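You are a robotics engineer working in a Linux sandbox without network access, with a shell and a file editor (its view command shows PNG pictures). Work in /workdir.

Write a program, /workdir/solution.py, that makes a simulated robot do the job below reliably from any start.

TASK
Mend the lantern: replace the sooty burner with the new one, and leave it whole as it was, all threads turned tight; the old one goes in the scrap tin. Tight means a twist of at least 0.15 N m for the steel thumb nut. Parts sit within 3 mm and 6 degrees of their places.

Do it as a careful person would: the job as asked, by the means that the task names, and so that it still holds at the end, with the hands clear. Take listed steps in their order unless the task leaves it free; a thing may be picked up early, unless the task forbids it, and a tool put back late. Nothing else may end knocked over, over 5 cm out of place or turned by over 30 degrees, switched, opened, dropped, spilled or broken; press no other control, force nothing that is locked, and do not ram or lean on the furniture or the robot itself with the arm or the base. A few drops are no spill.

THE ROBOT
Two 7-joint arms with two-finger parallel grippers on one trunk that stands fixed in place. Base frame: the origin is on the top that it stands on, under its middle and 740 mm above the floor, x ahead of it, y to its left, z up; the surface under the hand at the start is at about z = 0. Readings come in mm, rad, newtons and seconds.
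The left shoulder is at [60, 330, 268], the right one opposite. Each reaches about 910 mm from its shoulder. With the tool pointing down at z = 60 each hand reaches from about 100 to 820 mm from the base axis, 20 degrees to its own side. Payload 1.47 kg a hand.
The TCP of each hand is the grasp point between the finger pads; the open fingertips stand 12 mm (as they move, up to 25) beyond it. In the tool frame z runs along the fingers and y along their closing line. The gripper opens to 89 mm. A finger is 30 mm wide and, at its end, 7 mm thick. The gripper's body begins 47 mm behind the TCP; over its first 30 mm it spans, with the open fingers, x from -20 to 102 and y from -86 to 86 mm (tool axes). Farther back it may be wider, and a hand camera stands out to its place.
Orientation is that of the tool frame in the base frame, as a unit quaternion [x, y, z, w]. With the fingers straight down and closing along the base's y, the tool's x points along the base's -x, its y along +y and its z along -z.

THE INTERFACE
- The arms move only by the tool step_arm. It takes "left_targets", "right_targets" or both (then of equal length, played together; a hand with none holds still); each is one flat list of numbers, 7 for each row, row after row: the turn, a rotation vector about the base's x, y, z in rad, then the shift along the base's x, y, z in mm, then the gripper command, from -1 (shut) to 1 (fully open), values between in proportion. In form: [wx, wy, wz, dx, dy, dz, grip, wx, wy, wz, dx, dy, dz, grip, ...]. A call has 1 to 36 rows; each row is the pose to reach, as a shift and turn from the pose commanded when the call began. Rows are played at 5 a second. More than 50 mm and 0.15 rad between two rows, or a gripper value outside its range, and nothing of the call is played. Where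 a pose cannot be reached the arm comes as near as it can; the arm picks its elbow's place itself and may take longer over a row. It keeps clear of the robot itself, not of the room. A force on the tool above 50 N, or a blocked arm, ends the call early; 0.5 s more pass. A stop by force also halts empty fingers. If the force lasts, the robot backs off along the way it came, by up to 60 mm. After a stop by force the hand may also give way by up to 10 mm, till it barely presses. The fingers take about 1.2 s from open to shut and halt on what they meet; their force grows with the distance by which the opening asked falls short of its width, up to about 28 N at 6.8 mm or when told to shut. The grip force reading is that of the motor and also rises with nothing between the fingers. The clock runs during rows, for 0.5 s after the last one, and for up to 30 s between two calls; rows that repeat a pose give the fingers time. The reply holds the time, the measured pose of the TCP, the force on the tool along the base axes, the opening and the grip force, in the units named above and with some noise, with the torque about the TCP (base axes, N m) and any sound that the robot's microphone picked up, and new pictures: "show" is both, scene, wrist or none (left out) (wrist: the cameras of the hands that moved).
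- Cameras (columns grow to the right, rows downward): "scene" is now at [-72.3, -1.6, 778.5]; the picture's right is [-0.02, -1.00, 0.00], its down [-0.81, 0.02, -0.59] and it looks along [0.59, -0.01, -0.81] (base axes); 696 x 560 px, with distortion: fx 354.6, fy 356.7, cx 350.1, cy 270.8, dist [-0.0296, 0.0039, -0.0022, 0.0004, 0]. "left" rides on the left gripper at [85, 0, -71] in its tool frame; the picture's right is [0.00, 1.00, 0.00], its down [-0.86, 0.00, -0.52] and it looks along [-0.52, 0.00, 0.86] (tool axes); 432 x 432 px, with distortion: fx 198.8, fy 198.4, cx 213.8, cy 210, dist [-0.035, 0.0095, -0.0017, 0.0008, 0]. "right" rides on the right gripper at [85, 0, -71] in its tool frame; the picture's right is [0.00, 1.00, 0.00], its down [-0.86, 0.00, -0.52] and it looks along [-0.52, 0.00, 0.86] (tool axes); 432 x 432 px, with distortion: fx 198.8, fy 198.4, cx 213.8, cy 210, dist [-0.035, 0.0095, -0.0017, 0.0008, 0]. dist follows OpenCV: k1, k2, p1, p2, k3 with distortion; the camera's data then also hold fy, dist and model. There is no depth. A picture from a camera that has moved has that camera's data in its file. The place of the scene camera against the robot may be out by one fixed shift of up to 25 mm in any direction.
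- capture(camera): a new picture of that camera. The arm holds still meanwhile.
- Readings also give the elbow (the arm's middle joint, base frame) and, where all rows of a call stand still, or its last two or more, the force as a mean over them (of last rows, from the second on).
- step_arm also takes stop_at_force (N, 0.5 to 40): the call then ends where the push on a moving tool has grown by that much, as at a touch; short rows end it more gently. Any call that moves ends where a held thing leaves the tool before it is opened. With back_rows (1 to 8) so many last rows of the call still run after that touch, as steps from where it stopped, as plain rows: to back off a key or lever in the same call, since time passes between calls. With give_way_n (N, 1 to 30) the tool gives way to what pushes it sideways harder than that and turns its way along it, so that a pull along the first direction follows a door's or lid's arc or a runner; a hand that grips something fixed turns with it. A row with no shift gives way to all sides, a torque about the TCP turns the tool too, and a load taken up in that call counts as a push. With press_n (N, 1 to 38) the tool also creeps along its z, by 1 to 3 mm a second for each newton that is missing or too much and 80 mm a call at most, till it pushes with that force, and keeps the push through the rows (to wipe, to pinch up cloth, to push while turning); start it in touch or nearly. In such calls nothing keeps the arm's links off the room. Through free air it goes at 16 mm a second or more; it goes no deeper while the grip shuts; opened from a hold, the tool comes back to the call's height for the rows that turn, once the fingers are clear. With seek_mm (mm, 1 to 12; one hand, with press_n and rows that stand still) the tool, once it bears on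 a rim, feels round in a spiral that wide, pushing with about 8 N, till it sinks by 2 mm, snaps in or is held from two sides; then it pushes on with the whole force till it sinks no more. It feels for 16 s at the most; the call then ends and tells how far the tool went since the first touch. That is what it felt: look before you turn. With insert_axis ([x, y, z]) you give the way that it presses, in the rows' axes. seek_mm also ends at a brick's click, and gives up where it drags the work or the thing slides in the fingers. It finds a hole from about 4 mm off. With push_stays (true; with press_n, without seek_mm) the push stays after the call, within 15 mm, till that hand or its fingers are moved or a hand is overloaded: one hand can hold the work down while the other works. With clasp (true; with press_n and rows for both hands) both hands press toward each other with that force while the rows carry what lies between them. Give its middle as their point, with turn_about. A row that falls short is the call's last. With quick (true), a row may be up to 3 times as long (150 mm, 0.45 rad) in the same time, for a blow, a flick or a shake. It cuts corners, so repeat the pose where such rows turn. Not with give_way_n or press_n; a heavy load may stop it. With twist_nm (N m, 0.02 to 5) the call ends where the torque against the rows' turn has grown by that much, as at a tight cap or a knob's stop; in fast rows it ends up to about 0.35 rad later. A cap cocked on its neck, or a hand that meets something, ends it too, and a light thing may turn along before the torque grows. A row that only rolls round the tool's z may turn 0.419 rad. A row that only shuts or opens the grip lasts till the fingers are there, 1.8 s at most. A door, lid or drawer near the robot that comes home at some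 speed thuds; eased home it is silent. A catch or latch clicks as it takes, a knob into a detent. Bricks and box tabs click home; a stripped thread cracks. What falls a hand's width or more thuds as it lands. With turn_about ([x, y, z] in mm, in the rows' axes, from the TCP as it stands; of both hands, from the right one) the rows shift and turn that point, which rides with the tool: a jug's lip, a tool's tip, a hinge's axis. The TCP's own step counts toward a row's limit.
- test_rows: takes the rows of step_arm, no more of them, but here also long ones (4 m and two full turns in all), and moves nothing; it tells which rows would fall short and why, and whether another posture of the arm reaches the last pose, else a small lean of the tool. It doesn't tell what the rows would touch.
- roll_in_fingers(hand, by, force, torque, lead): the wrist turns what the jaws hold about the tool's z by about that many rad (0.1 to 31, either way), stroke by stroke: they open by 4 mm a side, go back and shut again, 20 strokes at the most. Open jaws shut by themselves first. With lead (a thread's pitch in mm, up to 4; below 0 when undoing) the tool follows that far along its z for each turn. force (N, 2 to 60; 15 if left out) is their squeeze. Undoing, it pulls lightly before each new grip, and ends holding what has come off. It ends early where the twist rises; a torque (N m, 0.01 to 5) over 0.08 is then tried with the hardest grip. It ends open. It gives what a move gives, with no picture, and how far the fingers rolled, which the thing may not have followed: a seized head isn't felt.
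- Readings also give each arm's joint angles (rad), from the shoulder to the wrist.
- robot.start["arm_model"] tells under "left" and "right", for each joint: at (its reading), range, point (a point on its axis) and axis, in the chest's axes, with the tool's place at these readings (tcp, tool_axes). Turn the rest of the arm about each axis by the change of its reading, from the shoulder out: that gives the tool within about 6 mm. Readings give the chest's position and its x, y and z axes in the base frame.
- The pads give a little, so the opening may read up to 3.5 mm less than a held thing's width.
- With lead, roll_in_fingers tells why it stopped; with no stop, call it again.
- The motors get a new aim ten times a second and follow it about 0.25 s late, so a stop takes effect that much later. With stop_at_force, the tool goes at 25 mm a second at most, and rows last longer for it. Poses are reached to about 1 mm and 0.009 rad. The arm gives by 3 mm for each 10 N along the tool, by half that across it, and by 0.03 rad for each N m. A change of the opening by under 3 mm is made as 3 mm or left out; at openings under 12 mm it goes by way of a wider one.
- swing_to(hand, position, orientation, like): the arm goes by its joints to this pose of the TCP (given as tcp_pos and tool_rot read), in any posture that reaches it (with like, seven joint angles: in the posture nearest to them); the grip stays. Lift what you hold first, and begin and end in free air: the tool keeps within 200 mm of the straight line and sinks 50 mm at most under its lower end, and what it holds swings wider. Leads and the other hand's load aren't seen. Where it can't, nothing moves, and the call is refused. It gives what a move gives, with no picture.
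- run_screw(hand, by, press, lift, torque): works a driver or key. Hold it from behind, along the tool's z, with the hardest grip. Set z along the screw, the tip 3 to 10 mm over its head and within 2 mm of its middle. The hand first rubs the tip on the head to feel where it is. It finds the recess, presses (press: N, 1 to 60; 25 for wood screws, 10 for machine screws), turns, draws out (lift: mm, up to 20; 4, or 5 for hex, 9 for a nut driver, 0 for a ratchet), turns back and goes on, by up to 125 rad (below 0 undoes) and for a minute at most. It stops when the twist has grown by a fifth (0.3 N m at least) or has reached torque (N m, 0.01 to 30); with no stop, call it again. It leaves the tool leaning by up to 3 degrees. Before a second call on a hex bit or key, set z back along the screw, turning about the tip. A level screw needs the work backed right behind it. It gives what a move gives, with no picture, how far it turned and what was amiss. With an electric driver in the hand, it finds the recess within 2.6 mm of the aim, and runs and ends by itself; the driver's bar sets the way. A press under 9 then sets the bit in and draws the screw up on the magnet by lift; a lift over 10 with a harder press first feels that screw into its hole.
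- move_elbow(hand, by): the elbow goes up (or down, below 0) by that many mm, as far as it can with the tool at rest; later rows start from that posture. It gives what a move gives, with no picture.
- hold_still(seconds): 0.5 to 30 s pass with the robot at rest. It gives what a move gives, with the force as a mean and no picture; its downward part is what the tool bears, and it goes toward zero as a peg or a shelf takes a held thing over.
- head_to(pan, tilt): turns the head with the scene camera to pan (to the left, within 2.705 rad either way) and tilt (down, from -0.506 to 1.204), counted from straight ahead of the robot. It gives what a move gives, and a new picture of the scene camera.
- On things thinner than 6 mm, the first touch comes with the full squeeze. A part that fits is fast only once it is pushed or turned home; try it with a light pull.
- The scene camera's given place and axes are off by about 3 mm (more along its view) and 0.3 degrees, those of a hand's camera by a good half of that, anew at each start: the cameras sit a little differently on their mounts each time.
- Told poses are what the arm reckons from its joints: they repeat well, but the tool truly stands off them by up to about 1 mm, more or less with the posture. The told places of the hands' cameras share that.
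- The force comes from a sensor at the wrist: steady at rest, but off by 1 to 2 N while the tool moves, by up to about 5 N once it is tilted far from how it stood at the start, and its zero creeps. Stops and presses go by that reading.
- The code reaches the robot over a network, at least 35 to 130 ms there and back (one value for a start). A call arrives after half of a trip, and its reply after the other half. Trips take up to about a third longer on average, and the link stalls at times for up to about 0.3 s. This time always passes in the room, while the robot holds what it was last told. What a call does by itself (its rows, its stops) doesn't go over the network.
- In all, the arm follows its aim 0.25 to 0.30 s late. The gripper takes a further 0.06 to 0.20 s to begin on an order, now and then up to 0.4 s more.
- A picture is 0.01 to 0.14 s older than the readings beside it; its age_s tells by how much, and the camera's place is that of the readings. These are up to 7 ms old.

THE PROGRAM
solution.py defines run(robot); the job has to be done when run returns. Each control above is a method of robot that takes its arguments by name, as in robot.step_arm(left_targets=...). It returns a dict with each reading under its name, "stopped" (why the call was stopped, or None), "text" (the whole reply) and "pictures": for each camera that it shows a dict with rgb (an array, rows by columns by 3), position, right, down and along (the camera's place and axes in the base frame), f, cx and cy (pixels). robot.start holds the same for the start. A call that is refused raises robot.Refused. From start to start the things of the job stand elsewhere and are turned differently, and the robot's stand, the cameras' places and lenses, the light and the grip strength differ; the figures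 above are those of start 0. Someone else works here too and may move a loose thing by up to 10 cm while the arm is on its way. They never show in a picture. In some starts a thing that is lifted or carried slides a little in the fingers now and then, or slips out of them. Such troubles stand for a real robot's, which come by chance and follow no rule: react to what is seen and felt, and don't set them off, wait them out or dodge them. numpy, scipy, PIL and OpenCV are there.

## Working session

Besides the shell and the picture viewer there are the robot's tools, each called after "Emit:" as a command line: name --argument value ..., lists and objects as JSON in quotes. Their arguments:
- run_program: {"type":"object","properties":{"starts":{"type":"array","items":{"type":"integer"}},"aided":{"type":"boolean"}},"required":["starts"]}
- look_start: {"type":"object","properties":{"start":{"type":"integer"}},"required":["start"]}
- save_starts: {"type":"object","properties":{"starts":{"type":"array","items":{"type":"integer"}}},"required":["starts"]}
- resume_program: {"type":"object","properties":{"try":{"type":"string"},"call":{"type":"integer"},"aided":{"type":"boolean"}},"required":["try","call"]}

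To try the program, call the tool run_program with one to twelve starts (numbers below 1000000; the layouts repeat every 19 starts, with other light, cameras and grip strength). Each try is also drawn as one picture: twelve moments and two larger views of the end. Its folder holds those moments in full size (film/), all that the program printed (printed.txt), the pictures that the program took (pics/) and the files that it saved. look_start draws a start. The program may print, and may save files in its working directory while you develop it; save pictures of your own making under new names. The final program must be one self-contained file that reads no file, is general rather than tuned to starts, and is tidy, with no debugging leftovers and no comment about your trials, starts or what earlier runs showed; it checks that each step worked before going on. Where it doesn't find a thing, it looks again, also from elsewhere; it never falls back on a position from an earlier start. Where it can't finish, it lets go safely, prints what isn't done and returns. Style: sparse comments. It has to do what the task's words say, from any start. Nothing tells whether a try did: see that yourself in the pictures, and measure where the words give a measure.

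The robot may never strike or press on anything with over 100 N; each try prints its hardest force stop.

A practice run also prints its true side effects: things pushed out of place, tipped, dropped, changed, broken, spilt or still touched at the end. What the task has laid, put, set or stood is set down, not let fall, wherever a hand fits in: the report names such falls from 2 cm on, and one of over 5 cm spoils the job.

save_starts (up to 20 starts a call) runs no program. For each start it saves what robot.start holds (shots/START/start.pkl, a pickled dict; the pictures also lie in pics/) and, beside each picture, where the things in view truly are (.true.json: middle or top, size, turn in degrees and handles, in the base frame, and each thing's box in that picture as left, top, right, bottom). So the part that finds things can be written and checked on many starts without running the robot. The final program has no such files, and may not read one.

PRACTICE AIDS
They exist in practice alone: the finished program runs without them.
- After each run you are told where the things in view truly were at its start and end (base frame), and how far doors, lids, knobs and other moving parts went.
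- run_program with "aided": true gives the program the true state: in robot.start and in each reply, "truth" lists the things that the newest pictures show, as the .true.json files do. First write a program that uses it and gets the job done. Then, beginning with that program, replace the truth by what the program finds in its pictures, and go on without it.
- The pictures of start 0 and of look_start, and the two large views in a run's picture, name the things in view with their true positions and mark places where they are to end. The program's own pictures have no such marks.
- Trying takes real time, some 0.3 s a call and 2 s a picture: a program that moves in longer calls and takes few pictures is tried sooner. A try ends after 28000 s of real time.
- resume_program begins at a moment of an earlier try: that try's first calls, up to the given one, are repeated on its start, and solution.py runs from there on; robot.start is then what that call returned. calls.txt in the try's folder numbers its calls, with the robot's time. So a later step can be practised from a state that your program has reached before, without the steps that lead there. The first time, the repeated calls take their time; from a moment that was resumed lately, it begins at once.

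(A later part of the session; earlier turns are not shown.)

```bash
cd /workdir; cat src/80_job.py; cat src/50_hands.py
```

```text
# ---------------------------------------------------------------- the job

class Job:
    TRIES, SEARCHES = 12, 3

    def __init__(self, robot):
        self.robot, self.table = robot, Table()
        self.handler = Handler(robot, self.table)
        self.arms, self.eyes, self.planner = self.handler.arms, self.handler.eyes, self.handler.planner
        self.start_balls = np.vstack([arm.balls for arm in self.arms.values()])
        self.start_views = [self.eyes.start_view(arm) for arm in self.arms.values()]
        self.head_views, self.screens = [], []

    def steps(self):
        table = self.table
        return [("find the lantern, the new burner and the scrap tin", self.survey),
                ("bring the lantern within easy reach", self.bring_near),
                *[(f"take off the {part.name}", partial(self.take_off, part))
                  for part in (*table.nuts, table.hood, table.globe)],
                ("put the sooty burner in the scrap tin", self.scrap),
                *[(f"fit the {part.name}", partial(self.fit, part))
                  for part in (table.new, table.globe, table.hood, *table.nuts)],
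                ("stand the lantern where it stood", self.put_back),
                ("move the hands clear", self.handler.clear_the_view)]

    def map_table(self):
        """Place the things that are still unknown by their colours, and map the room around them."""
        table, views = self.table, self.head_views + self.start_views
        table.room = None
        for thing in (table.lantern, table.new, table.tin):
            if thing.place is None or thing.lost:
                for point in self.eyes.patches(thing, views, (150, 0), 800)[:1]:
                    self.eyes.settle(thing, standing(*point))
                    thing.lost = True
        # A thing that has been moved since a picture was taken must not leave clutter behind.
        self.screens = [thing.wrapped(25) for thing in table.things] + [
            (solids, T) for solids, T in self.screens if any(gap(T, thing.place) < 130 for thing in table.things)]
        table.room = Room([view.behind(self.screens) for view in views], self.start_balls)

    def survey(self):
        table = self.table
        if not self.head_views:
            self.head_views += self.eyes.head_views()
            self.map_table()
        self.handler.clear_the_view()
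        self.head_views += self.eyes.head_views((-1.0, 0.0, 1.0))
        self.map_table()
        for thing in (table.lantern, table.new, table.tin):
            if thing.place is None:
                self.eyes.settle(thing, standing(300, 0))
                thing.lost = True
            if thing.lost:
                self.handler.locate(thing)
        self.eyes.calibrate_head(self.head_views)
        self.map_table()

    def bring_near(self):
        goal = self.planner.workplace()
        if goal is not None:
            self.handler.haul(goal)
        cost, self.planner.worker = self.planner.awkwardness(self.table.lantern.place)
        if cost == np.inf:
            raise Trouble("neither hand can work on the lantern where it stands")

    def is_home(self):
        place, home = self.table.lantern.place, self.table.home
        return gap(place, home) < 25 and norm(turn_between(place, home)) < 15 * DEG

    def put_back(self):
        if not self.is_home():
            self.handler.haul(self.table.home)
        if not self.is_home():
            raise Trouble("the lantern did not arrive")

    def spots(self, part, sides=HANDS, shared=False):
        return [standing(*point, 0, yaw_of(part.place) + turn)
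                for point in self.planner.spots(part, self.table.lantern.place[:3, 3], sides, shared=shared)[:30]
                for turn in (0, np.pi / 2)]

    def detour(self, part, goals, into_seat):
        """A move after which the part is easier to bring to one of the goals, or None where no grip gets at it."""
        if part.toppled or not self.planner.picks(part):
            return not part.seated and self.planner.rescue(part)
        plan = self.planner.stopover(part, self.spots(part) + self.spots(part, shared=True), goals, into_seat)
        if not plan:
            raise Trouble(f"neither hand can bring the {part.name} to its place")
        return plan

    def move(self, part, goals, holder=None):
        """Bring the part to one of the goals, by way of the table where one grip won't do."""
        into_seat = holder is self.table.lantern
        for _ in range(10):
            direct = not part.toppled and self.planner.transfer(part, part.place, part.seated, goals(), into_seat)
            plan = direct or self.detour(part, goals(), into_seat)
            if not plan:
                self.handler.sweep(part)
                continue
            pick, put, goal = plan
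            if (part.seated or direct and into_seat) and not self.arms[pick.side].calibrated:
                self.handler.calibrate(self.arms[pick.side])
                continue
            self.handler.take(part, pick, put.joints)
            self.handler.put(put, goal, holder if direct else None)
            if direct:
                return
        raise Trouble(f"neither hand can move the {part.name}")

    def take_off(self, part):
        if part.seated:
            self.move(part, lambda: self.spots(part, [self.planner.worker]))

    def scrap(self):
        old, tin = self.table.old, self.table.tin
        if old.seated or (abs(apply(inverse(tin.place) @ old.place, old.bulk[0, :3])[:2]) > (38, 28)).any():
            self.move(old, lambda: [tin.place @ standing(0, 0, TIN_FLOOR, turn) @ standing(0, 5)
                                    for turn in np.arange(0, 360, 45) * DEG], tin)

    def fit(self, part):
        lantern = self.table.lantern
        turns = np.arange(0, 360, 45) * DEG if part.shape is NUT else (0,)
        if part.seated and not part.fast and part.shape is NUT:
            self.handler.fasten(part)
        elif part.seated and not part.fast:
            self.take_off(part)
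            part.lost = True
            self.handler.locate(part)
        if not part.fast:
            self.move(part, lambda: [spun(lantern.place @ part.seat, turn) for turn in turns], lantern)

    def set_down(self):
        self.handler.back_off()
        for arm in self.arms.values():
            plan = arm.load and self.planner.unloading(arm, self.spots(arm.load, [arm.side]))
            if plan:
                self.handler.put(*plan, None)
        self.let_go()

    def let_go(self):
        for arm in self.arms.values():
            if arm.load:
                self.handler.let_go(arm)

    def recover(self):
        """Get the hand clear, find what is lost and set down what is held."""
        self.handler.back_off()
        for step in (self.find_lost, self.set_down, self.find_lost):
            step()

    def find_lost(self):
        for thing in self.table.things:
            if thing.lost:
                self.handler.locate(thing)

    def succeeds(self, name, *steps):
        try:
            for step in steps:
                step()
        except Exception as trouble:        # whatever it is, the hands must still get to let go safely
            print(f"While trying to {name}: {trouble}")
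            return False
        return True

    def attempt(self, name, step):
        self.handler.vain_searches = 0
        for failures in range(self.TRIES):
            self.planner.whim = min(25 * max(failures - 1, 0), 100)
            if self.succeeds(name, *[self.recover] * bool(failures), step):
                return True
            if self.handler.vain_searches >= self.SEARCHES:
                break
        for last_step in (self.set_down, self.let_go, self.handler.clear_the_view):
            self.succeeds("let go safely", last_step)
        return False

    def work(self):
        old, undone, stuck = self.table.old, [], False
        for name, step in self.steps():
            if stuck or not self.attempt(name, step):
                undone.append(name)
                # Once the sooty burner is out, the lantern can be put together wherever that burner is.
                stuck = stuck or step != self.scrap or old.seated
                old.place = None if old.lost else old.place
        print("Not done: " + "; ".join(undone) if undone else "The lantern is mended.")


def run(robot):
    Job(robot).work()


# ---------------------------------------------------------------- driving an arm

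CAMERA = pose((85.1, 0, -70.3), (-0.426, -0.426, 1.529))


class Arm:
    """`aim` is the pose last commanded; `load` is the thing held, by `hold`, with the tool at `grip`."""

    def __init__(self, robot, side):
        self.robot, self.side, self.reply = robot, side, robot.start
        self.mount, self.calibrated = Mount(1.5, 0.003), False
        self.bias = np.zeros(3)
        self.load = self.hold = self.grip = None
        self.opening = WIDE
        view = View(robot.start["pictures"][side], self.mount)
        self.bias = (view.told @ inverse(CAMERA) - self.tool)[:3, 3]
        self.aim = self.tool

    def reading(self, name):
        return np.array(self.reply[f"{self.side}_{name}"], float)

    @property
    def joints(self):
        return self.reading("joint angles")

    @property
    def width(self):
        return float(self.reading("gripper_width"))

    @property
    def strain(self):
        """The upward force on the tool, and the twist about the upright."""
        return np.array([self.reading("contact_force")[2], self.reading("torque")[2]])

    @property
    def tool(self):
        return pose(self.reading("tcp_pos") + self.bias, Rotation.from_quat(self.reading("tool_rot")).as_rotvec())

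    @property
    def ends(self):
        load = self.load.balls_at(inverse(self.grip)) if self.load else NO_BALLS
        return np.vstack([finger_balls(self.width), load])

    @property
    def balls(self):
        return body(self.side, self.joints, self.ends)[0]

    def call(self, control, aim, **arguments):
        self.reply = control(**arguments)
        stopped = self.reply["stopped"] or ""
        self.aim = self.tool if stopped else aim
        if self.load:
            self.load.place = self.tool @ inverse(self.grip)
            if self.width < 0.4 * self.hold.width or "left the tool" in stopped:
                thing, self.load = self.load, None
                thing.drop()
                raise Trouble(f"the {thing.name} slipped out of the fingers")
        return stopped

    def play(self, steps, **stop):
        """Go through (pose, opening) rows. Returns False where the asked stop ended them."""
        for first in range(0, len(steps), 36):
            rows = [float(value) for T, opening in steps[first:first + 36]
                    for value in (*turn_between(self.aim, T), *(T - self.aim)[:3, 3], 2 * opening / WIDE - 1)]
            goal, self.opening = steps[first:first + 36][-1]
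            stopped = self.call(self.robot.step_arm, goal, **{f"{self.side}_targets": rows}, **stop)
            if stopped and not stop:
                raise Trouble(stopped)
            if stopped:
                return False
            if gap(self.tool, goal) > 8:
                raise Trouble(f"the {self.side} arm fell short")
        return True

    def line(self, goal, step=20.0, turn=0.12):
        count = int(np.ceil(max(gap(self.aim, goal) / step, norm(turn_between(self.aim, goal)) / turn, 1)))
        return [between(self.aim, goal, (k + 1) / count) for k in range(count)]

    def glide(self, goal, step=20.0, turn=0.12, rest=0, **stop):
        return self.play([(T, self.opening) for T in self.line(goal, step, turn) + [goal] * rest], **stop)

    def ease(self, goal, step=5.0):
        """Move slowly where nothing ought to be touched."""
        if not self.glide(goal, step, stop_at_force=4):
            raise Trouble(f"the {self.side} hand met something")

    def set_opening(self, opening):
        if opening != self.opening:
            self.play([(self.aim, opening)])

    def swing(self, joints):
        """Returns why the arm did not get there, if it didn't."""
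        goal = tool_at(self.side, joints)
        try:
            return self.call(self.robot.swing_to, goal, hand=self.side, like=joints.tolist(),
                             position=goal[:3, 3].tolist(),
                             orientation=Rotation.from_matrix(goal[:3, :3]).as_quat().tolist())
        except self.robot.Refused:
            return "refused"

    def rest(self):
        self.call(self.robot.hold_still, self.aim, seconds=0.8)
        return self.strain
```

```bash
cd /workdir; cat src/40_things.py; sed -n 100,195p src/10_shapes.py
```

```text
# ---------------------------------------------------------------- the things of the job

LEANS = np.array([-40, -30, -20, 0, 20, 30, 40, 50, 60]) * DEG


@dataclass
class Hold:
    grips: list                 # tool poses in the thing's frame
    width: float                # between the pads
    opening: float              # of the fingers on their way to it
    doubt: float = 4.0          # by how much the width may differ


def low_tool(point, yaw, lean, opening):
    """The tool pose whose fingers pass a point as far as the table lets them, and how far that is."""
    overlap = min((point[2] - 1.5 - 15 * abs(np.sin(lean))) / np.cos(lean), 12)
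    return backed(downward(*point, yaw, lean), fingertip(opening) - overlap), overlap


@dataclass(eq=False)
class Thing:
    name: str
    shape: list
    bulk: np.ndarray            # balls that enclose it
    colour: str
    radius: float
    hold: Hold = None
    waist: tuple = ()           # the height at which it is taken when it lies awkwardly, and its width there
    rests: tuple = ()           # the tilts and spins, in degrees, at which it can lie on the table
    seat: np.ndarray = None     # its pose on the lantern's base
    depth: float = 0.0          # how far it sinks into its seat
    play: float = 0.0           # how far off it may be and still go in
    yaws: tuple = (0, 90)       # angles in degrees from the line of the posts at which the hand fits there
    round: bool = False
    seated: bool = False
    fast: bool = False          # it is known to be home in its seat, and tight if it is a nut
    lost: bool = False          # it has to be looked for near its place
    toppled: bool = False       # it is not known to be upright
    place: np.ndarray = None
    missed: list = field(default_factory=list)      # points at which it seemed to be, but was not to be had

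    def balls_at(self, T):
        return np.c_[apply(T, self.bulk[:, :3]), self.bulk[:, 3]]

    def wrapped(self, margin):
        """A screen that covers the thing with a margin."""
        points = self.bulk[:, None, :3] + (self.bulk[:, None, 3:] + margin) * SPHERE[::3]
        return [Solid(None, points.reshape(-1, 3), hides=False)], self.place

    def grounded(self, T):
        """The pose raised or lowered until the thing touches the table."""
        return raised(T, -min(apply(T, solid.points)[:, 2].min() for solid in self.shape))

    def drop(self):
        self.seated, self.fast, self.lost, self.toppled = False, False, True, True

    def miss(self, touched=True):
        """It was not where it seemed to be. If it was touched, or missed before, it may have toppled."""
        if self.rests and not self.fast and (touched or self.missed):
            self.drop()
        self.missed.append(self.balls_at(self.place)[0, :3])
        self.lost = not self.seated

    def misses_at(self, T):
        return sum(norm(self.balls_at(T)[0, :3] - point) < 30 for point in self.missed)

    def waist_hold(self, place):
        """Level pinches across the waist as the thing lies there. A nut is stubby enough for any side."""
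        (height, width), axis = self.waist, place[:3, 2]
        stubby, grips = self.shape is NUT, []
        for turn, lean in product(np.arange(0, 360, 30 if stubby or axis[2] > 0.94 else 180) * DEG, LEANS):
            tool, overlap = low_tool(apply(place, height * UP), np.arctan2(axis[1], axis[0]) + turn, lean, width)
            grip = inverse(place) @ tool
            palm_room = apart(LINK_BALLS[-1], self.balls_at(inverse(grip))).min()
            if overlap > -2.5 and palm_room > 8 and (self.round or abs(grip[1, 1]) < 0.75):
                grips.append(grip)
        return Hold(grips, width, width + 12, 12 if stubby else 5)


def from_above(height, step):
    return [downward(0, 0, height, angle * DEG) for angle in range(0, 360, step)]


def lantern_base():
    bulk = balls(*[((*(38 * c), 16), (*(38 * c), 16), 29) for c in circle(12)],
                 *[((x, 0, 45), (x, 0, 160), 12) for x in (POST, -POST)])
    by_the_cap = [backed(downward(0, 0, 180, yaw * DEG, lean * DEG), 14)
                  for yaw in range(15, 360, 30) for lean in (0, 13, -13, 24, -24)]
    return Thing("lantern", BASE, bulk, "blue", 66, Hold(by_the_cap, 51.5, 61))


def thumb_nut(name, x):
    return Thing(name, NUT, balls(((0, 0, 8), (0, 0, 8), 14)), "grey", 12, Hold(from_above(30, 45), 22.5, 32),
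                 waist=(9.3, 22.5), rests=((0, 0), (90, 0), (180, 0)),
                 seat=standing(x, 0, 156), depth=5.2, play=0.8, round=True)


def hood():
    bulk = balls(((0, 0, 18), (0, 0, 26), 33), ((0, 0, 56), (0, 0, 56), 13), ((-54, 0, 10), (54, 0, 10), 12))
    return Thing("hood", HOOD + HOLES, bulk, "blue", 32, Hold(from_above(72, 180), 4.2, 20, 2.5),
                 waist=(36.5, 51.5), rests=((0, 0), *product([100], (-22, 0, 22)), *product([124], (-30, -10, 10, 30))),
                 seat=standing(0, 0, 144), depth=16.7, play=1.1)


def globe():
    bulk = balls(((0, 0, 45), (0, 0, 28), 39), ((0, 0, 82), (0, 0, 82), 31))
    return Thing("globe", GLOBE, bulk, "glass", 38, Hold(from_above(106, 30), 50.2, 64),
                 waist=(101, 50), rests=((0, 0), (103.5, 0)),
                 seat=standing(0, 0, 50), depth=6.7, play=1.8, yaws=(0, 40), round=True)


def burner(name, shape, colour):
    bulk = balls(((0, 0, 16), (0, 0, 16), 31), ((0, -36, 12), (0, -36, 12), 9))
    return Thing(name, shape, bulk, colour, 29, Hold(from_above(49, 18), 27.7, 38),
                 waist=(15, 57), rests=((0, 0), (139, 33), (139, -33), (149, 0)),
                 seat=standing(0, 0, 36), depth=9.7, play=0.9, yaws=(26, 44.5))


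def scrap_tin():
    return Thing("scrap tin", TIN, balls(*[((-38, y, 10), (38, y, 10), 31) for y in (-28, 28)]), "grey", 52)


class Table:
    """Where each thing is thought to be."""

    def __init__(self):
        self.lantern, self.hood, self.globe, self.tin = lantern_base(), hood(), globe(), scrap_tin()
        self.nuts = [thumb_nut("first thumb nut", POST), thumb_nut("second thumb nut", -POST)]
        self.old, self.new = burner("sooty burner", SOOTY, "soot"), burner("new burner", BURNER, "brass")
        self.parts = [*self.nuts, self.hood, self.globe, self.old, self.new]
        for part in self.parts:
            part.seated = part.fast = part is not self.new
        self.room = None
        self.home = None        # where the lantern stood when it was first touched

    @property
    def things(self):
        return [thing for thing in (self.lantern, self.tin, *self.parts) if thing.place is not None]

    @property
    def seated(self):
        return [part for part in self.parts if part.seated]

    @property
    def assembly(self):
        return [self.lantern, *self.seated]

    def set_lantern(self, place):
        before, self.lantern.place = self.lantern.place, place
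        for part in self.seated:
            part.place = place @ (part.seat if before is None else inverse(before) @ part.place)
# ---------------------------------------------------------------- shapes of the parts

class Solid:
    """A convex piece. `look` says how its outline shows; one that `hides` covers what is behind."""

    def __init__(self, look, points, hides=True, weight=1.0):
        self.look, self.points, self.weight = look, np.asarray(points, float), weight
        self.planes = np.unique(ConvexHull(self.points).equations.round(5), axis=0) if hides else None

    def moved(self, T):
        return Solid(self.look, apply(T, self.points), self.planes is not None, self.weight)

    def looking(self, look):
        return Solid(look, self.points, self.planes is not None, self.weight)


def turned(look, *profile, **options):
    sides = 48 if max(r for r, _ in profile) > 15 else 20
    points = [(*(r * c), z) for r, z in profile for c in circle(sides)]
    return Solid(look, points, **{"hides": len(profile) > 1, **options})


def block(look, xs, ys, zs, **options):
    return Solid(look, list(product(xs, ys, zs)), **options)


def placed(solids, T):
    return [solid.moved(T) for solid in solids]


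POST = 52.0
THREAD = 5.8                # from where a nut rides on the top of its thread down to its seat
WIDE, SHUT = 89.0, 0.0
ON_EDGE = (np.pi / 2, 0, 0)
BASE = [
    turned("blue", (66, 0), (66, 3.7), (63, 24), (59.2, 29.2), (17, 35)),
    turned("brass", (8.5, 28), (8.5, 41.3)).moved(pose((0, -45, 0))),
    *[piece.moved(pose((x, 0, 0))) for x in (POST, -POST) for piece in (
        turned("blue", (5.3, 26), (5.3, 151)),
        turned("edge", (2.85, 151), (2.85, 167), weight=2.0))],
]
COLLAR = [turned("brass", (17.4, 33), (17.4, 45.3)), turned("hole", (13.4, 45.3))]
HOOD = [
    turned("blue", (29.8, 0), (30.4, 12), (19, 18)),
    turned("blue", (19, 12), (19, 36.5)),
    turned("blue", (25.9, 36.5), (25.9, 37.3), (8, 45)),
    block("blue", (-61.7, 61.7), (-8, 8), (7, 12), weight=1.5),
    turned(None, (10, -2), (12, 0), (10, 2)).moved(pose((0, 0, 56), ON_EDGE)),
]
HOLES = [turned("edge", (3.6, 12), weight=2.0).moved(pose((x, 0, 0))) for x in (POST, -POST)]
NUT = [
    turned("edge", (11.7, 3.6), (12.1, 14.9), weight=0.4),
    turned("edge", (12, 15)),
    turned("edge", (11.4, 3.6)),
    turned("edge", (6.2, 0.2), (6.2, 4), weight=3.0),
    *[turned("hole", (3.2, z), weight=4.0) for z in (0, 15)],
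]
BURNER = [
    turned("brass", (11, 0), (11, 9)),
    turned("brass", (28.3, 9.6), (29.3, 21.2), hides=False),
    turned(None, (28, 9.6), (28, 13)),
    turned("edge", (13.9, 14), (13.9, 31), (8, 39), weight=0.3),
    block("pale", (-5.8, 5.8), (-1.3, 1.3), (39, 42)),
    turned("brass", (5.9, 38.3), (5.9, 41.3), weight=2.5).moved(pose((0, 0, 11.8), ON_EDGE)),
]
SOOTY = [Solid(solid.look and "dark", solid.points, weight=solid.weight) for solid in BURNER]
GLOBE = [
    turned("glass", (25, 0), (25, 15)),
    turned("glass", (25, 9), (33, 20), (36.5, 30), (38, 40), (36.5, 50), (34, 60), (26.5, 76)),
    turned("glass", (26.5, 70), (24.5, 100)),
    turned("line", (23.6, 100.5), weight=1.5),
]
TIN_FLOOR = 4.0
TIN_RIM = [(sx * 49 + 11 * x, sy * 39 + 11 * y) for sx in (-1, 1) for sy in (-1, 1) for x, y in circle(12)]
TIN = [Solid("edge", [(x, y, 28) for x, y in TIN_RIM], hides=False)]
OPEN_FINGERS = [piece for side in (-1, 1) for piece in (
    block("dark", (-14.1, 14), (side * 44.4, side * 47.4), (-25, 9.9)),
    block("dark", (-14, 14.6), (side * 46.4, side * 52.4), (-28, 10.45)),
    block("dark", (-9, 9), (side * 49.4, side * 57.5), (-35, -1.3)),
    block(None, (-20, 20), (side * 41.4, side * 95), (-80, -20)))]


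def fingertip(opening):
    """How far the fingers reach beyond the TCP."""
    return np.interp(opening, (0, 24, 50, 70, 89), (25, 25, 22.7, 18.5, 12))


def fingers(opening):
    """The gripper as its own camera sees it, in the tool frame."""
    tip, inner = fingertip(opening) + 1.5, opening / 2 - 1.2
    solids = [block(None, (-30, 31), (-60, 60), (-90, -45))]
    for side in (-1, 1):
        solids += [block(None, (-17, 17), (side * inner, side * (inner + 10)), (tip - 46, tip)),
                   block(None, (-12, 12), (side * inner, side * (inner + 17)), (tip - 46, tip - 8)),
                   block(None, (-19, 19), (side * (inner + 3), side * (inner + 50)), (tip - 90, tip - 34))]
    return solids
```

```bash
cd /workdir; cat src/60_planner.py
```

```text
# ---------------------------------------------------------------- planning

STROKE = 90 * DEG
SWIVELS = (0.0, 0.45, -0.45)
LIFT = 36                   # of a part over the table


@dataclass
class Way:
    """How a hand gets at a thing: it is empty at poses[0], holds it at poses[1], and is clear with it at poses[-1]."""
    side: str
    poses: np.ndarray
    joints: np.ndarray
    cost: float
    hold: Hold = None


class Planner:
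    def __init__(self, arms, table):
        self.arms, self.table, self.worker = arms, table, None
        self.dead_ends = []         # (side, tool pose) to which no route was found
        self.trail = []             # (arm, joints) from which each swing began
        self.taken = []             # points on the table at which a part could not be set down
        self.whim, self.dice = 0.0, np.random.default_rng(0)        # a random cost that varies plans after failures
        self.bumps = {side: np.zeros((0, 7)) for side in HANDS}     # postures in which an arm was stopped

    def margins(self, side, joints, ends=finger_balls(WIDE), ignore=(), swing=False, alone=True):
        """For rows of joint angles, the room to spare beyond the safety margin of each obstacle.

        swing: for a swing from where the arm is, not for slow work. alone: the other arm is taken to make way.
        """
        joints = np.atleast_2d(joints)
        own = body(side, joints, ends)
        link = np.append(BALL_LINK, np.full(len(ends), 8))
        moving, is_end, is_arm = own[:, link > 1], link[link > 1] == 8, link[link > 1] < 7
        centres, radii = moving[..., :3], moving[..., 3]
        things = [thing.balls_at(thing.place) for thing in self.table.things
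                  if thing not in ignore and not (thing.lost and thing.place[2, 3] > 5)]
        other = body(OTHER[side], self.arms[OTHER[side]].joints)[0, :sum(BALL_LINK < 2) if alone else None]
        room, wall_margin = self.table.room, max(40 - 3 * len(self.dead_ends), 25)
        if swing:
            wall_margin = min(wall_margin, room.from_walls(self.arms[side].balls[sum(BALL_LINK < 2):]).min() - 10)
        over = np.maximum(centres[..., 2] - Room.CLUTTER_HEIGHT, 0)
        may_graze = is_end & (not swing)
        hand, root = own[:, link > 4, None], own[:, None, link < 3]
        spares = [apart(moving, other) - (20 if alone else 32),
                  apart(moving, TRUNK) - 8,
                  *[apart(moving, bulk) - np.where(may_graze, -3, 5) for bulk in things],
                  room.from_walls(moving) - wall_margin,
                  np.hypot(on_grid(room.free, centres), over) - radii - np.where(may_graze, -15, 12),
                  np.where(is_end, 1e3, 4 * (centres[..., 2] - radii - np.where(is_arm, 20, 3))),
                  norm(hand[..., :3] - root[..., :3]) - hand[..., 3] - root[..., 3] - 12,
                  300 * cdist(joints[:, :4], self.bumps[side][:, :4]) - 90,
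                  # With the wrist behind the shoulder's upright, a swing may end in another posture than that asked.
                  300 * (joints[:, 1] + 0.55 * joints[:, 3]) + 50]
        return np.stack([spare.min(tuple(range(1, spare.ndim)), initial=1e3) for spare in spares], -1)

    def clearance(self, *arguments, **options):
        return self.margins(*arguments, **options).min(1)

    def risk(self, side, joints):
        """For rows of joint angles, a cost for coming near a wall with the upper part of the arm."""
        own = body(side, joints)
        near = (70 - self.table.room.from_walls(own)) * (own[..., 2] > Room.CLUTTER_HEIGHT)
        return (near.max(1).clip(0) / 15) ** 2

    def follow(self, side, paths, opening=WIDE, ignore=(), loads=None):
        """The best Way along each path of tool poses, or None; `loads` must be clear at the paths' ends."""
        paths = np.array(paths)
        best = [None] * len(paths)
        cramp = max(200 - self.table.room.from_walls(np.array([*FOOT[side], 0, 0])), 0)
        for swivel in SWIVELS if len(paths) else ():
            joints, valid = postures(side, paths, swivel)
            joints = joints.reshape(len(paths), -1, 7)
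            usable = np.flatnonzero(valid.reshape(len(paths), -1).all(1) & (np.ptp(joints, axis=1).max(1) < 2.6))
            if not len(usable):
                continue
            rows = joints[usable].reshape(-1, 7)
            spares = self.clearance(side, rows, finger_balls(opening), ignore).reshape(len(usable), -1).min(1)
            for k, spare, risk in zip(usable, spares, self.risk(side, rows).reshape(len(usable), -1).max(1)):
                slack = np.minimum(joints[k] - LOWEST, HIGHEST - joints[k]).min()
                crowding = max(260 - norm(paths[k, -1, :2, 3] - FOOT[OTHER[side]]), 0)
                cost = (max(40 - spare, 0) + 25 * risk + 60 * max(0.35 - slack, 0) + 0.3 * crowding + cramp
                        + 30 * abs(swivel) + 2 * abs(joints[k, 0, 6]) + self.whim * self.dice.random())
                cost += 150 * sum(side == tried and min(gap(T, end) for T in paths[k]) < 40
                                  for tried, end in self.dead_ends)
                if spare < 0 or best[k] and best[k].cost < cost:
                    continue
                if loads is None or self.clearance(side, joints[k, -1], *loads[k])[0] > 0:
                    best[k] = Way(side, paths[k], joints[k], cost)
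        return best

    def ways(self, side, thing, place, seated, hold):
        """For each grip that has one, the best Way to take the thing from that place or put it there."""
        base, paths, owners = self.table.lantern.place, [], []
        in_tin = int(gap(self.table.tin.place, place) < 50)
        for k, grip in enumerate(hold.grips):
            tool = place @ grip
            height, angle = tool[2, 3] - base[2, 3], wrap(2 * (yaw_of(tool) - yaw_of(base))) / 2
            if not seated:
                options = [[backed(tool, 48), tool, raised(tool, lift / 2), raised(tool, lift)]
                           for lift in (LIFT, LIFT + 32)[in_tin:]]
            elif thing.shape is NUT:
                high = raised(tool, 256 - height)
                options = [[spun(high, -STROKE / 2), tool, spun(tool, -STROKE), high]]
                options *= int(abs(angle - STROKE / 2) < 0.1)
            elif not thing.yaws[0] * DEG <= abs(angle) + 1e-6 <= thing.yaws[1] * DEG:
                options = []
            elif thing.shape is GLOBE:
                lifted = raised(tool, 46)
                options = [[raised(tool, 56), tool, lifted, out]
                           for out in (pose(95 * base[:3, 1]) @ lifted, pose(-95 * base[:3, 1]) @ lifted,
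                                       raised(tool, 140))]
            else:
                high = raised(tool, grip[2, 3] + 196 - height)
                options = [[high, tool, between(tool, high, 0.5), high]]
            paths += options
            owners += [k] * len(options)
        ignore = [thing, *self.table.assembly] if seated else [thing]
        ignore += [self.table.tin] * in_tin
        loads = [(thing.balls_at(inverse(hold.grips[k])), set(ignore) - {self.table.lantern}) for k in owners]
        found = {}
        for k, way in zip(owners, self.follow(side, paths, hold.opening, ignore, loads)):
            if way:
                way.cost += 0.4 * (way.poses[-1] - way.poses[1])[2, 3]
                way.hold = replace(hold, grips=[hold.grips[k]])
                found[k] = way if k not in found or way.cost < found[k].cost else found[k]
        return found

    def picks(self, thing):
        return [way for side in HANDS for way in self.ways(side, thing, thing.place, thing.seated, thing.hold).values()]

    def effort(self, way):
        return 3 * abs(way.joints[0] - self.arms[way.side].joints).max() + 60 * (way.side != self.worker)

    @staticmethod
    def carrying(start, put):
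        return 4 * abs(put.joints[-1] - start).sum() + 250 * past_trunk(put.side, start, put.joints[-1])[0]

    def transfer(self, thing, start, seated, goals, into_seat):
        """The best (pick, put, goal) for moving a thing from start to one of the goals, earlier ones preferred."""
        picks = {side: self.ways(side, thing, start, seated, thing.hold) for side in HANDS}
        plans = []
        for rank, goal in enumerate(goals):
            if any(rank > found + 5 and cost < 220 or rank > found + 30 for found, cost, _ in plans):
                break
            for side, options in picks.items():
                takes = list(options.values())
                hold = replace(thing.hold, grips=[take.hold.grips[0] for take in takes])
                for k, put in self.ways(side, thing, goal, into_seat, hold).items():
                    swing = abs(put.joints[-1] - takes[k].joints[-1]).max()
                    plans.append((rank, takes[k].cost + put.cost + self.effort(takes[k]) + 4 * swing + 3 * rank,
                                  (takes[k], put, goal)))
        return min(plans, key=lambda plan: plan[1])[2] if plans else None

    def unloading(self, arm, spots):
        """The best (put, spot) for what the arm holds, or None."""
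        hold = replace(arm.hold, grips=[arm.grip])
        plans = [(put.cost + self.carrying(arm.joints, put) + 3 * rank, (put, spot)) for rank, spot in enumerate(spots)
                 for put in self.ways(arm.side, arm.load, spot, False, hold).values()]
        return min(plans, key=lambda plan: plan[0])[1] if plans else None

    def stopover(self, thing, spots, goals, into_seat):
        """The best transfer to one of the spots, there to change the grip or the hand on the way to a goal."""
        options = []
        for spot in spots:
            first = len(options) < 8 and self.transfer(thing, thing.place, thing.seated, [spot], False)
            second = first and self.transfer(thing, spot, False, goals, into_seat)
            if second:
                options.append((sum(way.cost for way in first[:2] + second[:2]), first))
        return min(options, key=lambda option: option[0])[1] if options else None

    def turnings(self, thing, place):
        """Triples of a pick by the waist, a lean for putting down and the tilt taken away by it, the best first."""
        tilt, options = tilt_of(place), []
        for side in HANDS:
            for pick, lean in product(self.ways(side, thing, place, False, thing.waist_hold(place)).values(), LEANS):
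                gain = tilt - tilt_of(downward(0, 0, 0, 0, lean) @ inverse(pick.hold.grips[0]))
                askew = np.arcsin(abs(pick.hold.grips[0][2, 1]).clip(0, 1))
                if abs(gain) < DEG or askew < 0.2 and gain > (75 if thing.round else 85) * DEG:
                    strain = abs(lean) / 2 + np.sin(2 * askew) / 2 - tilt_of(pick.poses[1]) - 3 * gain
                    options.append((strain / DEG + 0.5 * (pick.cost + self.effort(pick)), (pick, lean, gain)))
        return [option for _, option in sorted(options, key=lambda option: option[0])]

    def rescue(self, thing):
        """The best (pick, put, goal) that turns a thing toward upright, or else brings it to where that can be done."""
        lantern = self.table.lantern
        for pick, lean, gain in self.turnings(thing, thing.place):
            grip, plans = pick.hold.grips[0], []
            corners = [(x, 0, fingertip(pick.hold.width)) for x in (-15, 15)]
            points = self.spots(thing, (thing.place + lantern.place)[:3, 3] / 2, [pick.side], 150)
            for point, yaw in product(points[norm(points - thing.place[:2, 3]) > 50][:28:4], np.arange(8) * np.pi / 4):
                goal = downward(0, 0, 0, yaw, lean) @ inverse(grip)
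                goal = thing.grounded(pose((*(point - goal[:2, 3]), 0)) @ goal)
                goal = raised(goal, max(-apply(goal @ grip, corners)[:, 2].min(), 0))
                plans += [(put.cost + self.carrying(pick.joints[-1], put), put, goal)
                          for put in self.ways(pick.side, thing, goal, False, pick.hold).values()]
            for _, put, goal in sorted(plans, key=lambda plan: plan[0]):
                if gain > DEG or not thing.toppled or any(later > DEG for *_, later in self.turnings(thing, goal)[:1]):
                    return pick, put, goal
        return None

    def sweep(self, thing):
        """The best Way for the shut fingers to push a thing that no grip gets at into the open, or None."""
        bulk, paths, gains = thing.balls_at(thing.place), [], []
        for out, length in product(np.c_[circle(24), np.zeros(24)], (50, 100, 150)):
            room = np.minimum(*self.room_at(bulk[0, :2] + np.linspace(0, length, 12)[:, None] * out[:2], thing))
            behind = ((bulk[:, :3] - bulk[0, :3]) @ out - bulk[:, 3]).min()
            if room.min() < min(room[0] - 3, thing.radius + 8):
                continue
            for (turn, half), lean in product(((90, 8), (-90, 8), (0, 15), (180, 15)), (-0.5, 0, 0.5)):
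                start = low_tool(bulk[0, :3] + (behind - half - 3) * out, np.arctan2(out[1], out[0]) + turn * DEG,
                                 lean, SHUT)[0]
                end = pose((length + 6) * out) @ start
                if start[:3, 2] @ out > -0.1:
                    paths.append([backed(start, 48), start, between(start, end, 0.5), end, backed(end, 48)])
                    gains.append(room[-1] - 0.3 * length - 2 * half)
        ways = [(0.3 * (way.cost + self.effort(way)) - gain, replace(way, hold=Hold([], SHUT, SHUT)))
                for side in HANDS for gain, way in zip(gains, self.follow(side, paths, SHUT, [thing])) if way]
        return min(ways, key=lambda option: option[0])[1] if ways else None

    def room_at(self, points, thing):
        """How far points on the table are from all that stands on it but the thing, and from its edge."""
        spare = np.minimum(on_grid(self.table.room.free, points), norm(points) - 110)
        for point, radius in [*product(FOOT.values(), [110]), *product(self.taken, [40])]:
            spare = np.minimum(spare, norm(points - point) - radius)
        for other in self.table.things:
            if other is not thing and not other.seated:
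                bulk = other.balls_at(other.place)
                spare = np.minimum(spare, (cdist(points, bulk[:, :2]) - bulk[:, 3]).min(1))
        return spare, on_grid(self.table.room.margin, points)

    def spots(self, thing, near, sides=HANDS, elbow_room=85, shared=False):
        """Free points on the table for a thing, the handiest first. Shared ones are in reach of both hands."""
        points = GRID[::7, ::7].reshape(-1, 2)
        spare, edge = np.array(self.room_at(points, thing)) - (norm(thing.bulk[:, :2]) + thing.bulk[:, 3]).max()
        strains = np.array([np.maximum(abs(norm(points - FOOT[side]) - 460) - 160, 0) for side in sides])
        strain = strains.max(0) if shared else strains.min(0)
        cost = (norm(points - near[:2]) + 4 * np.maximum(elbow_room - spare, 0) + 2 * np.maximum(170 - edge, 0)
                + 3 * strain)
        free = (spare > 25) & (edge > 50) & (strain < 90)
        return points[free][np.argsort(cost[free])]

    def route(self, side, goal, alone=False):
        """Postures to pass on the way to the goal, or None."""
        arm = self.arms[side]
        start, others = arm.joints, (arm.ends, [arm.load], True, alone)
        both = np.array([start, goal])
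        needed = np.minimum(self.margins(side, both, *others).min(0) - 2, 8)
        floor = min(np.subtract(*body(side, both, arm.ends)[:, sum(BALL_LINK < 7):, 2:].T).min() - 12, 45)
        weights = np.array([1, 1.5, 0.5, 1.5, 0.3, 0.3, 0.3])

        def is_clear(joints):
            return (self.margins(side, joints, *others) > needed).all(1)

        def toll(a, b):
            """The cost of a swing for each unit of its length; 0 where it is not clear."""
            line = np.linspace(a, b, 3 + int((abs(b - a) * (25, 25, 15, 20, 10, 10, 5)).max()))
            hand = body(side, line, arm.ends)[:, sum(BALL_LINK < 7):]
            clear = (hand[..., 2] - hand[..., 3]).min() > floor and is_clear(line).all()
            return 1 + self.risk(side, line).mean() if clear else 0

        if 0 < toll(start, goal) < 1.3:
            return [goal]
        nodes = self.waypoints(side, start, goal)
        nodes = np.vstack([both, nodes[is_clear(nodes)]])
        lengths, risks = cdist(nodes * weights, nodes * weights) + 0.15, self.risk(side, nodes)
        costs, checked = lengths * (1 + (risks + risks[:, None]) / 2), set()
        doubts = list(product((0, 1), range(len(nodes))))
        for _ in range(600):
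            for a, b in doubts:
                costs[a, b] = costs[b, a] = lengths[a, b] * toll(nodes[a], nodes[b])
                checked |= {(a, b), (b, a)}
            onward, chain = dijkstra(costs, indices=1, return_predecessors=True)[1], [0]
            while onward[chain[-1]] >= 0:
                chain.append(onward[chain[-1]])
            doubts = [pair for pair in zip(chain, chain[1:]) if pair not in checked]
            if not doubts:
                return list(nodes[chain[1:]]) or None
        return None

    def swept(self, side, goal):
        """Balls that fill the way which the arm would take to the goal if it were alone."""
        stops = [self.arms[side].joints, *(self.route(side, goal, alone=True) or [goal])]
        return body(side, np.vstack([np.linspace(a, b, 6) for a, b in zip(stops, stops[1:])])).reshape(-1, 4)

    def waypoints(self, side, start, goal):
        """Postures of the way that the arm came, and around the straight way: nearer, farther and higher."""
        tools = [tool_at(side, joints) for joints in np.linspace(start, goal, 5)]
        low = max(tools[0][2, 3], tools[-1][2, 3])
        nodes = [joints for arm, joints in self.trail if arm.side == side][-10:]
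        nodes += [joints - (0, shoulder, 0, elbow, 0, 0, 0) for joints in (start, goal)
                  for shoulder, elbow in ((0.2, 0), (0.5, 0), (0.3, 0.4), (0, 0.5)) if joints[3] - elbow > LOWEST[3]]
        for tool, joints in product(tools, (start, goal)):
            out = tool[:2, 3] - FOOT[side]
            lattice = [downward(*(FOOT[side] + out * reach / norm(out)), height, np.arctan2(out[1], out[0]))
                       for reach in (norm(out), 190, 240, 400, 560) for height in (low, low + 50, low + 130, 400, 480)]
            options, valid = postures(side, lattice, joints[2])
            options[:, 6] = joints[6]
            nodes.append(options[valid])
        return np.vstack(nodes)

    def rests(self, side, busy):
        """Postures in which the arm is clear of the room and of the busy balls, the best first."""
        tools = [downward(*(FOOT[side] + reach * out), 390, np.arctan2(out[1], out[0]))
                 for reach in (240, 320, 440) for out in circle(24)]
        joints = np.vstack([rows[valid] for rows, valid in (postures(side, tools, swivel) for swivel in SWIVELS)])
        room = apart(body(side, joints)[:, sum(BALL_LINK < 2):], busy).min(1)
        spare, here = self.clearance(side, joints, swing=True, alone=False), self.arms[side].joints
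        risks = self.risk(side, np.linspace(here, joints, 8).reshape(-1, 7)).reshape(8, -1)
        score = (np.minimum(room, 150) + 3 * np.minimum(room, 40) + 3 * np.minimum(spare, 25)
                 - 30 * (joints[:, 0] + joints[:, 2] + 0.4) ** 2 - 60 * abs(joints[:, 2])
                 - 250 * past_trunk(side, here, joints) - 40 * (abs(joints - here).max(1) > 0.1)
                 - 60 * risks[-1] - 20 * risks.max(0))
        usable = (spare > 0) & (room > 10)
        return joints[usable][np.argsort(-score[usable])]

    def viewpoints(self, point, height):
        """Ways to poses from which a hand's camera sees the point, the handiest first."""
        ways = []
        for side, back in product(HANDS, (20, 100)):
            tools = [[downward(*(point[:2] - back * out), height, np.arctan2(out[1], out[0]))] for out in circle(12)]
            ways += [(way.cost + self.effort(way) + back / 5, way) for way in self.follow(side, tools) if way]
        return [way for _, way in sorted(ways, key=lambda option: option[0])]

    def awkwardness(self, place):
        """How hard it is for the better arm to get at all parts of a lantern that stands there, and that arm."""
        here, costs = self.table.lantern.place, []
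        self.table.set_lantern(place)
        for side in HANDS:
            worst = 0.0
            for part in self.table.seated:
                if worst < np.inf:
                    ways = self.ways(side, part, part.place, True, part.hold).values()
                    worst = max(worst, min([way.cost - 0.4 * (way.poses[-1] - way.poses[1])[2, 3] for way in ways],
                                           default=np.inf))
            costs.append((worst, side))
        self.table.set_lantern(here)
        return min(costs)

    def course(self, goal):
        """Places for the lantern to pass on its way to the goal, round the loose things or else over them."""
        start, whole = self.table.lantern.place, self.table.assembly
        low = np.vstack([thing.balls_at(thing.place) for thing in self.table.things if thing not in whole])
        across, options = np.cross(UP, (goal - start)[:3, 3]), []
        for bow in np.arange(-0.6, 0.61, 0.05):
            places = [pose(bow * np.sin(np.pi * share) * across) @ between(start, goal, share)
                      for share in np.linspace(0, 1, 5)]
            line = np.vstack([np.linspace(a[:2, 3], b[:2, 3], 6) for a, b in zip(places, places[1:])])
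            fixed = np.min([on_grid(self.table.room.free, line), on_grid(self.table.room.margin, line),
                            norm(line) - 60, norm(line - (45, 0)) - 30, norm(line - (-80, 0)) - 30,
                            *[norm(line - foot) - 65 for foot in FOOT.values()]], 0)
            loose = (cdist(line, low[:, :2]) - low[:, 3]).min(1)
            if fixed.min() > min(fixed[[0, -1]].min() - 2, 85) and loose[-1] > 72:
                lift = 14 if loose.min() > min(loose[[0, -1]].min() - 2, 82) else 58
                options.append((lift + 10 * abs(bow) - min(loose.min(), fixed.min(), 130) / 10,
                                [raised(place, lift) for place in places]))
        return min(options, key=lambda option: option[0])[1] if options else None

    def haul(self, goal):
        """The best Way to carry the whole lantern to the goal, or None."""
        start, hold, course = self.table.lantern.place, self.table.lantern.hold, self.course(goal)
        paths = [[backed(start @ grip, 62), *[T @ grip for T in (start, *course, goal)], backed(goal @ grip, 62)]
                 for grip in hold.grips if course]
        ways = [way for side in HANDS for way in self.follow(side, paths, hold.opening, self.table.assembly) if way]
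        for way in ways:
            way.cost += 3 * (way.poses[2] - way.poses[1])[2, 3] + 0.6 * (np.pi - tilt_of(way.poses[1])) / DEG
            way.hold = hold
        return min(ways, key=lambda way: way.cost + self.effort(way), default=None)

    def tightness(self, points):
        """A cost for too little room around the lantern to pick up a part that falls there."""
        room = self.table.room
        posts = np.min([norm(points - post) for post in (*FOOT.values(), (0, 0))], 0)
        return 0.4 * sum(np.maximum(wish - has, 0) for wish, has in (
            (290, on_grid(room.free, points)), (300, on_grid(room.margin, points)), (300, posts)))

    def workplace(self):
        """Where the lantern is best worked on, if not where it stands."""
        lantern, here = self.table.lantern, self.table.lantern.place
        best, best_cost = None, self.awkwardness(here)[0] + self.tightness(here[None, :2, 3])[0] - 20
        points = self.spots(lantern, here[:3, 3])
        floors = self.tightness(points) + 0.03 * norm(points - here[:2, 3])
        for k in np.argsort(floors)[:60]:
            if floors[k] > best_cost:
                break
            goal = standing(*points[k], here[2, 3], yaw_of(here))
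            cost = floors[k] + self.awkwardness(goal)[0]
            way = cost < best_cost and self.haul(goal)
            if way and cost + 0.3 * way.cost < best_cost:
                best, best_cost = goal, cost + 0.3 * way.cost
        return best
```

```bash
cd /workdir; ls runs/039_start418 runs/039_start418/pics | head -150; cat runs/039_start418/printed.txt; cat dev/pm.py; cat dev/ed.py
```

```text
runs/039_start418:
calls.txt
film
film.png
pics
printed.txt
solution.py

runs/039_start418/pics:
000_left.json
000_left.png
000_right.json
000_right.png
000_scene.json
000_scene.png
001_scene.json
001_scene.png
002_scene.json
002_scene.png
003_scene.json
003_scene.png
004_scene.json
004_scene.png
005_scene.json
005_scene.png
011_scene.json
011_scene.png
012_scene.json
012_scene.png
013_scene.json
013_scene.png
018_left.json
018_left.png
023_left.json
023_left.png
027_left.json
027_left.png
031_left.json
031_left.png
035_left.json
035_left.png
039_left.json
039_left.png
044_left.json
044_left.png
116_left.json
116_left.png
142_left.json
142_left.png
148_left.json
148_left.png
153_left.json
153_left.png
215_left.json
215_left.png
235_left.json
235_left.png
239_left.json
239_left.png
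243_left.json
243_left.png
254_left.json
254_left.png
257_left.json
257_left.png
260_left.json
260_left.png
263_left.json
263_left.png
268_left.json
268_left.png
277_left.json
277_left.png
281_left.json
281_left.png
286_left.json
286_left.png
289_scene.json
289_scene.png
290_scene.json
290_scene.png
291_scene.json
291_scene.png
292_scene.json
292_scene.png
293_scene.json
293_scene.png
297_left.json
297_left.png
300_left.json
300_left.png
303_left.json
303_left.png
306_left.json
306_left.png
309_left.json
309_left.png
313_left.json
313_left.png
319_left.json
319_left.png
324_right.json
324_right.png
329_left.json
329_left.png
332_left.json
332_left.png
335_left.json
335_left.png
339_left.json
339_left.png
343_left.json
343_left.png
349_left.json
349_left.png
359_left.json
359_left.png
365_left.json
365_left.png
371_left.json
371_left.png
383_left.json
383_left.png
389_left.json
389_left.png
394_left.json
394_left.png
405_left.json
405_left.png
412_left.json
412_left.png
416_left.json
416_left.png
426_left.json
426_left.png
430_left.json
430_left.png
436_left.json
436_left.png
440_left.json
440_left.png
452_left.json
452_left.png
456_left.json
456_left.png
462_left.json
462_left.png
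467_left.json
467_left.png
478_left.json
While trying to take off the second thumb nut: the second thumb nut slipped out of the fingers
While trying to take off the second thumb nut: the fingers did not close on the second thumb nut
While trying to fit the first thumb nut: the first thumb nut slipped out of the fingers
While trying to fit the second thumb nut: neither hand can get at the second thumb nut
While trying to fit the second thumb nut: there is no free way for the left arm
While trying to fit the second thumb nut: there is no free way for the left arm
While trying to fit the second thumb nut: there is no free way for the left arm
While trying to fit the second thumb nut: there is no free way for the right arm
While trying to fit the second thumb nut: there is no free way for the left arm
While trying to fit the second thumb nut: there is no free way for the left arm
While trying to fit the second thumb nut: there is no free way for the left arm
While trying to fit the second thumb nut: there is no free way for the left arm
While trying to fit the second thumb nut: there is no free way for the right arm
While trying to fit the second thumb nut: there is no free way for the left arm
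While trying to fit the second thumb nut: there is no free way for the right arm
Not done: fit the second thumb nut; stand the lantern where it stood; move the hands clear
# pm.py run size n1 n2 ... : montage of pics -> a.png
import sys,glob,cv2,numpy as np
z=int(sys.argv[2]); ims=[]
for n in map(int,sys.argv[3:]):
    im=cv2.resize(cv2.imread(glob.glob(f'/workdir/runs/{sys.argv[1]}/pics/{n:03d}_*.png')[0]),(z,z),interpolation=cv2.INTER_AREA); cv2.putText(im,str(n),(3,15),0,.5,(0,255,255)); ims.append(im)
k=min(len(ims),max(1600//z,1)); ims+=[ims[0]*0]*(-len(ims)%k)
cv2.imwrite('/workdir/dev/a.png',np.vstack([np.hstack(ims[i:i+k]) for i in range(0,len(ims),k)]))
def sub(f,a,b):
    import glob
    f=glob.glob(f'/workdir/src/{f}*')[0]; s=open(f).read(); assert s.count(a)==1,(f,a,s.count(a)); open(f,'w').write(s.replace(a,b))
def span(f,a,b,new):
    import glob
    f=glob.glob(f'/workdir/src/{f}*')[0]; s=open(f).read(); i=s.index(a); j=s.index(b,i) if b else len(s); open(f,'w').write(s[:i]+new+s[j:])
```

```bash
cd /workdir; python dev/pm.py 039_start418 530 215 235 239 243 254 257; sed -n 210,262p runs/039_start418/calls.txt | cut -c1-220
```

```text
210 422.5 s step_arm
211 423.8 s step_arm
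212 425.2 s step_arm
213 426.9 s swing_to
214 427.7 s step_arm
215 429.8 s step_arm
216 429.8 s capture
217 433.1 s swing_to
218 434.0 s step_arm
219 434.1 s capture
220 436.1 s swing_to
221 437.0 s step_arm
222 437.1 s capture
223 439.9 s swing_to
224 440.8 s step_arm
225 440.9 s capture
226 451.2 s swing_to
227 455.4 s swing_to
228 456.2 s step_arm
229 456.3 s capture
230 460.3 s swing_to
231 461.8 s swing_to
232 464.2 s swing_to
233 484.9 s swing_to
234 491.7 s swing_to
235 493.4 s swing_to
236 495.0 s step_arm
237 495.1 s capture
238 500.8 s swing_to
239 501.8 s swing_to
240 502.7 s step_arm
241 502.8 s capture
242 505.0 s swing_to
243 510.8 s swing_to
244 511.6 s step_arm
245 511.7 s capture
246 522.6 s swing_to
247 525.0 s swing_to
248 527.0 s head_to
249 528.8 s head_to
250 530.7 s head_to
251 532.5 s head_to
252 534.4 s head_to
253 536.3 s swing_to
254 537.9 s swing_to
255 538.7 s step_arm
256 538.8 s capture
257 541.5 s swing_to
258 542.3 s step_arm
259 542.4 s capture
260 546.8 s swing_to
261 547.7 s step_arm
262 547.8 s capture
```

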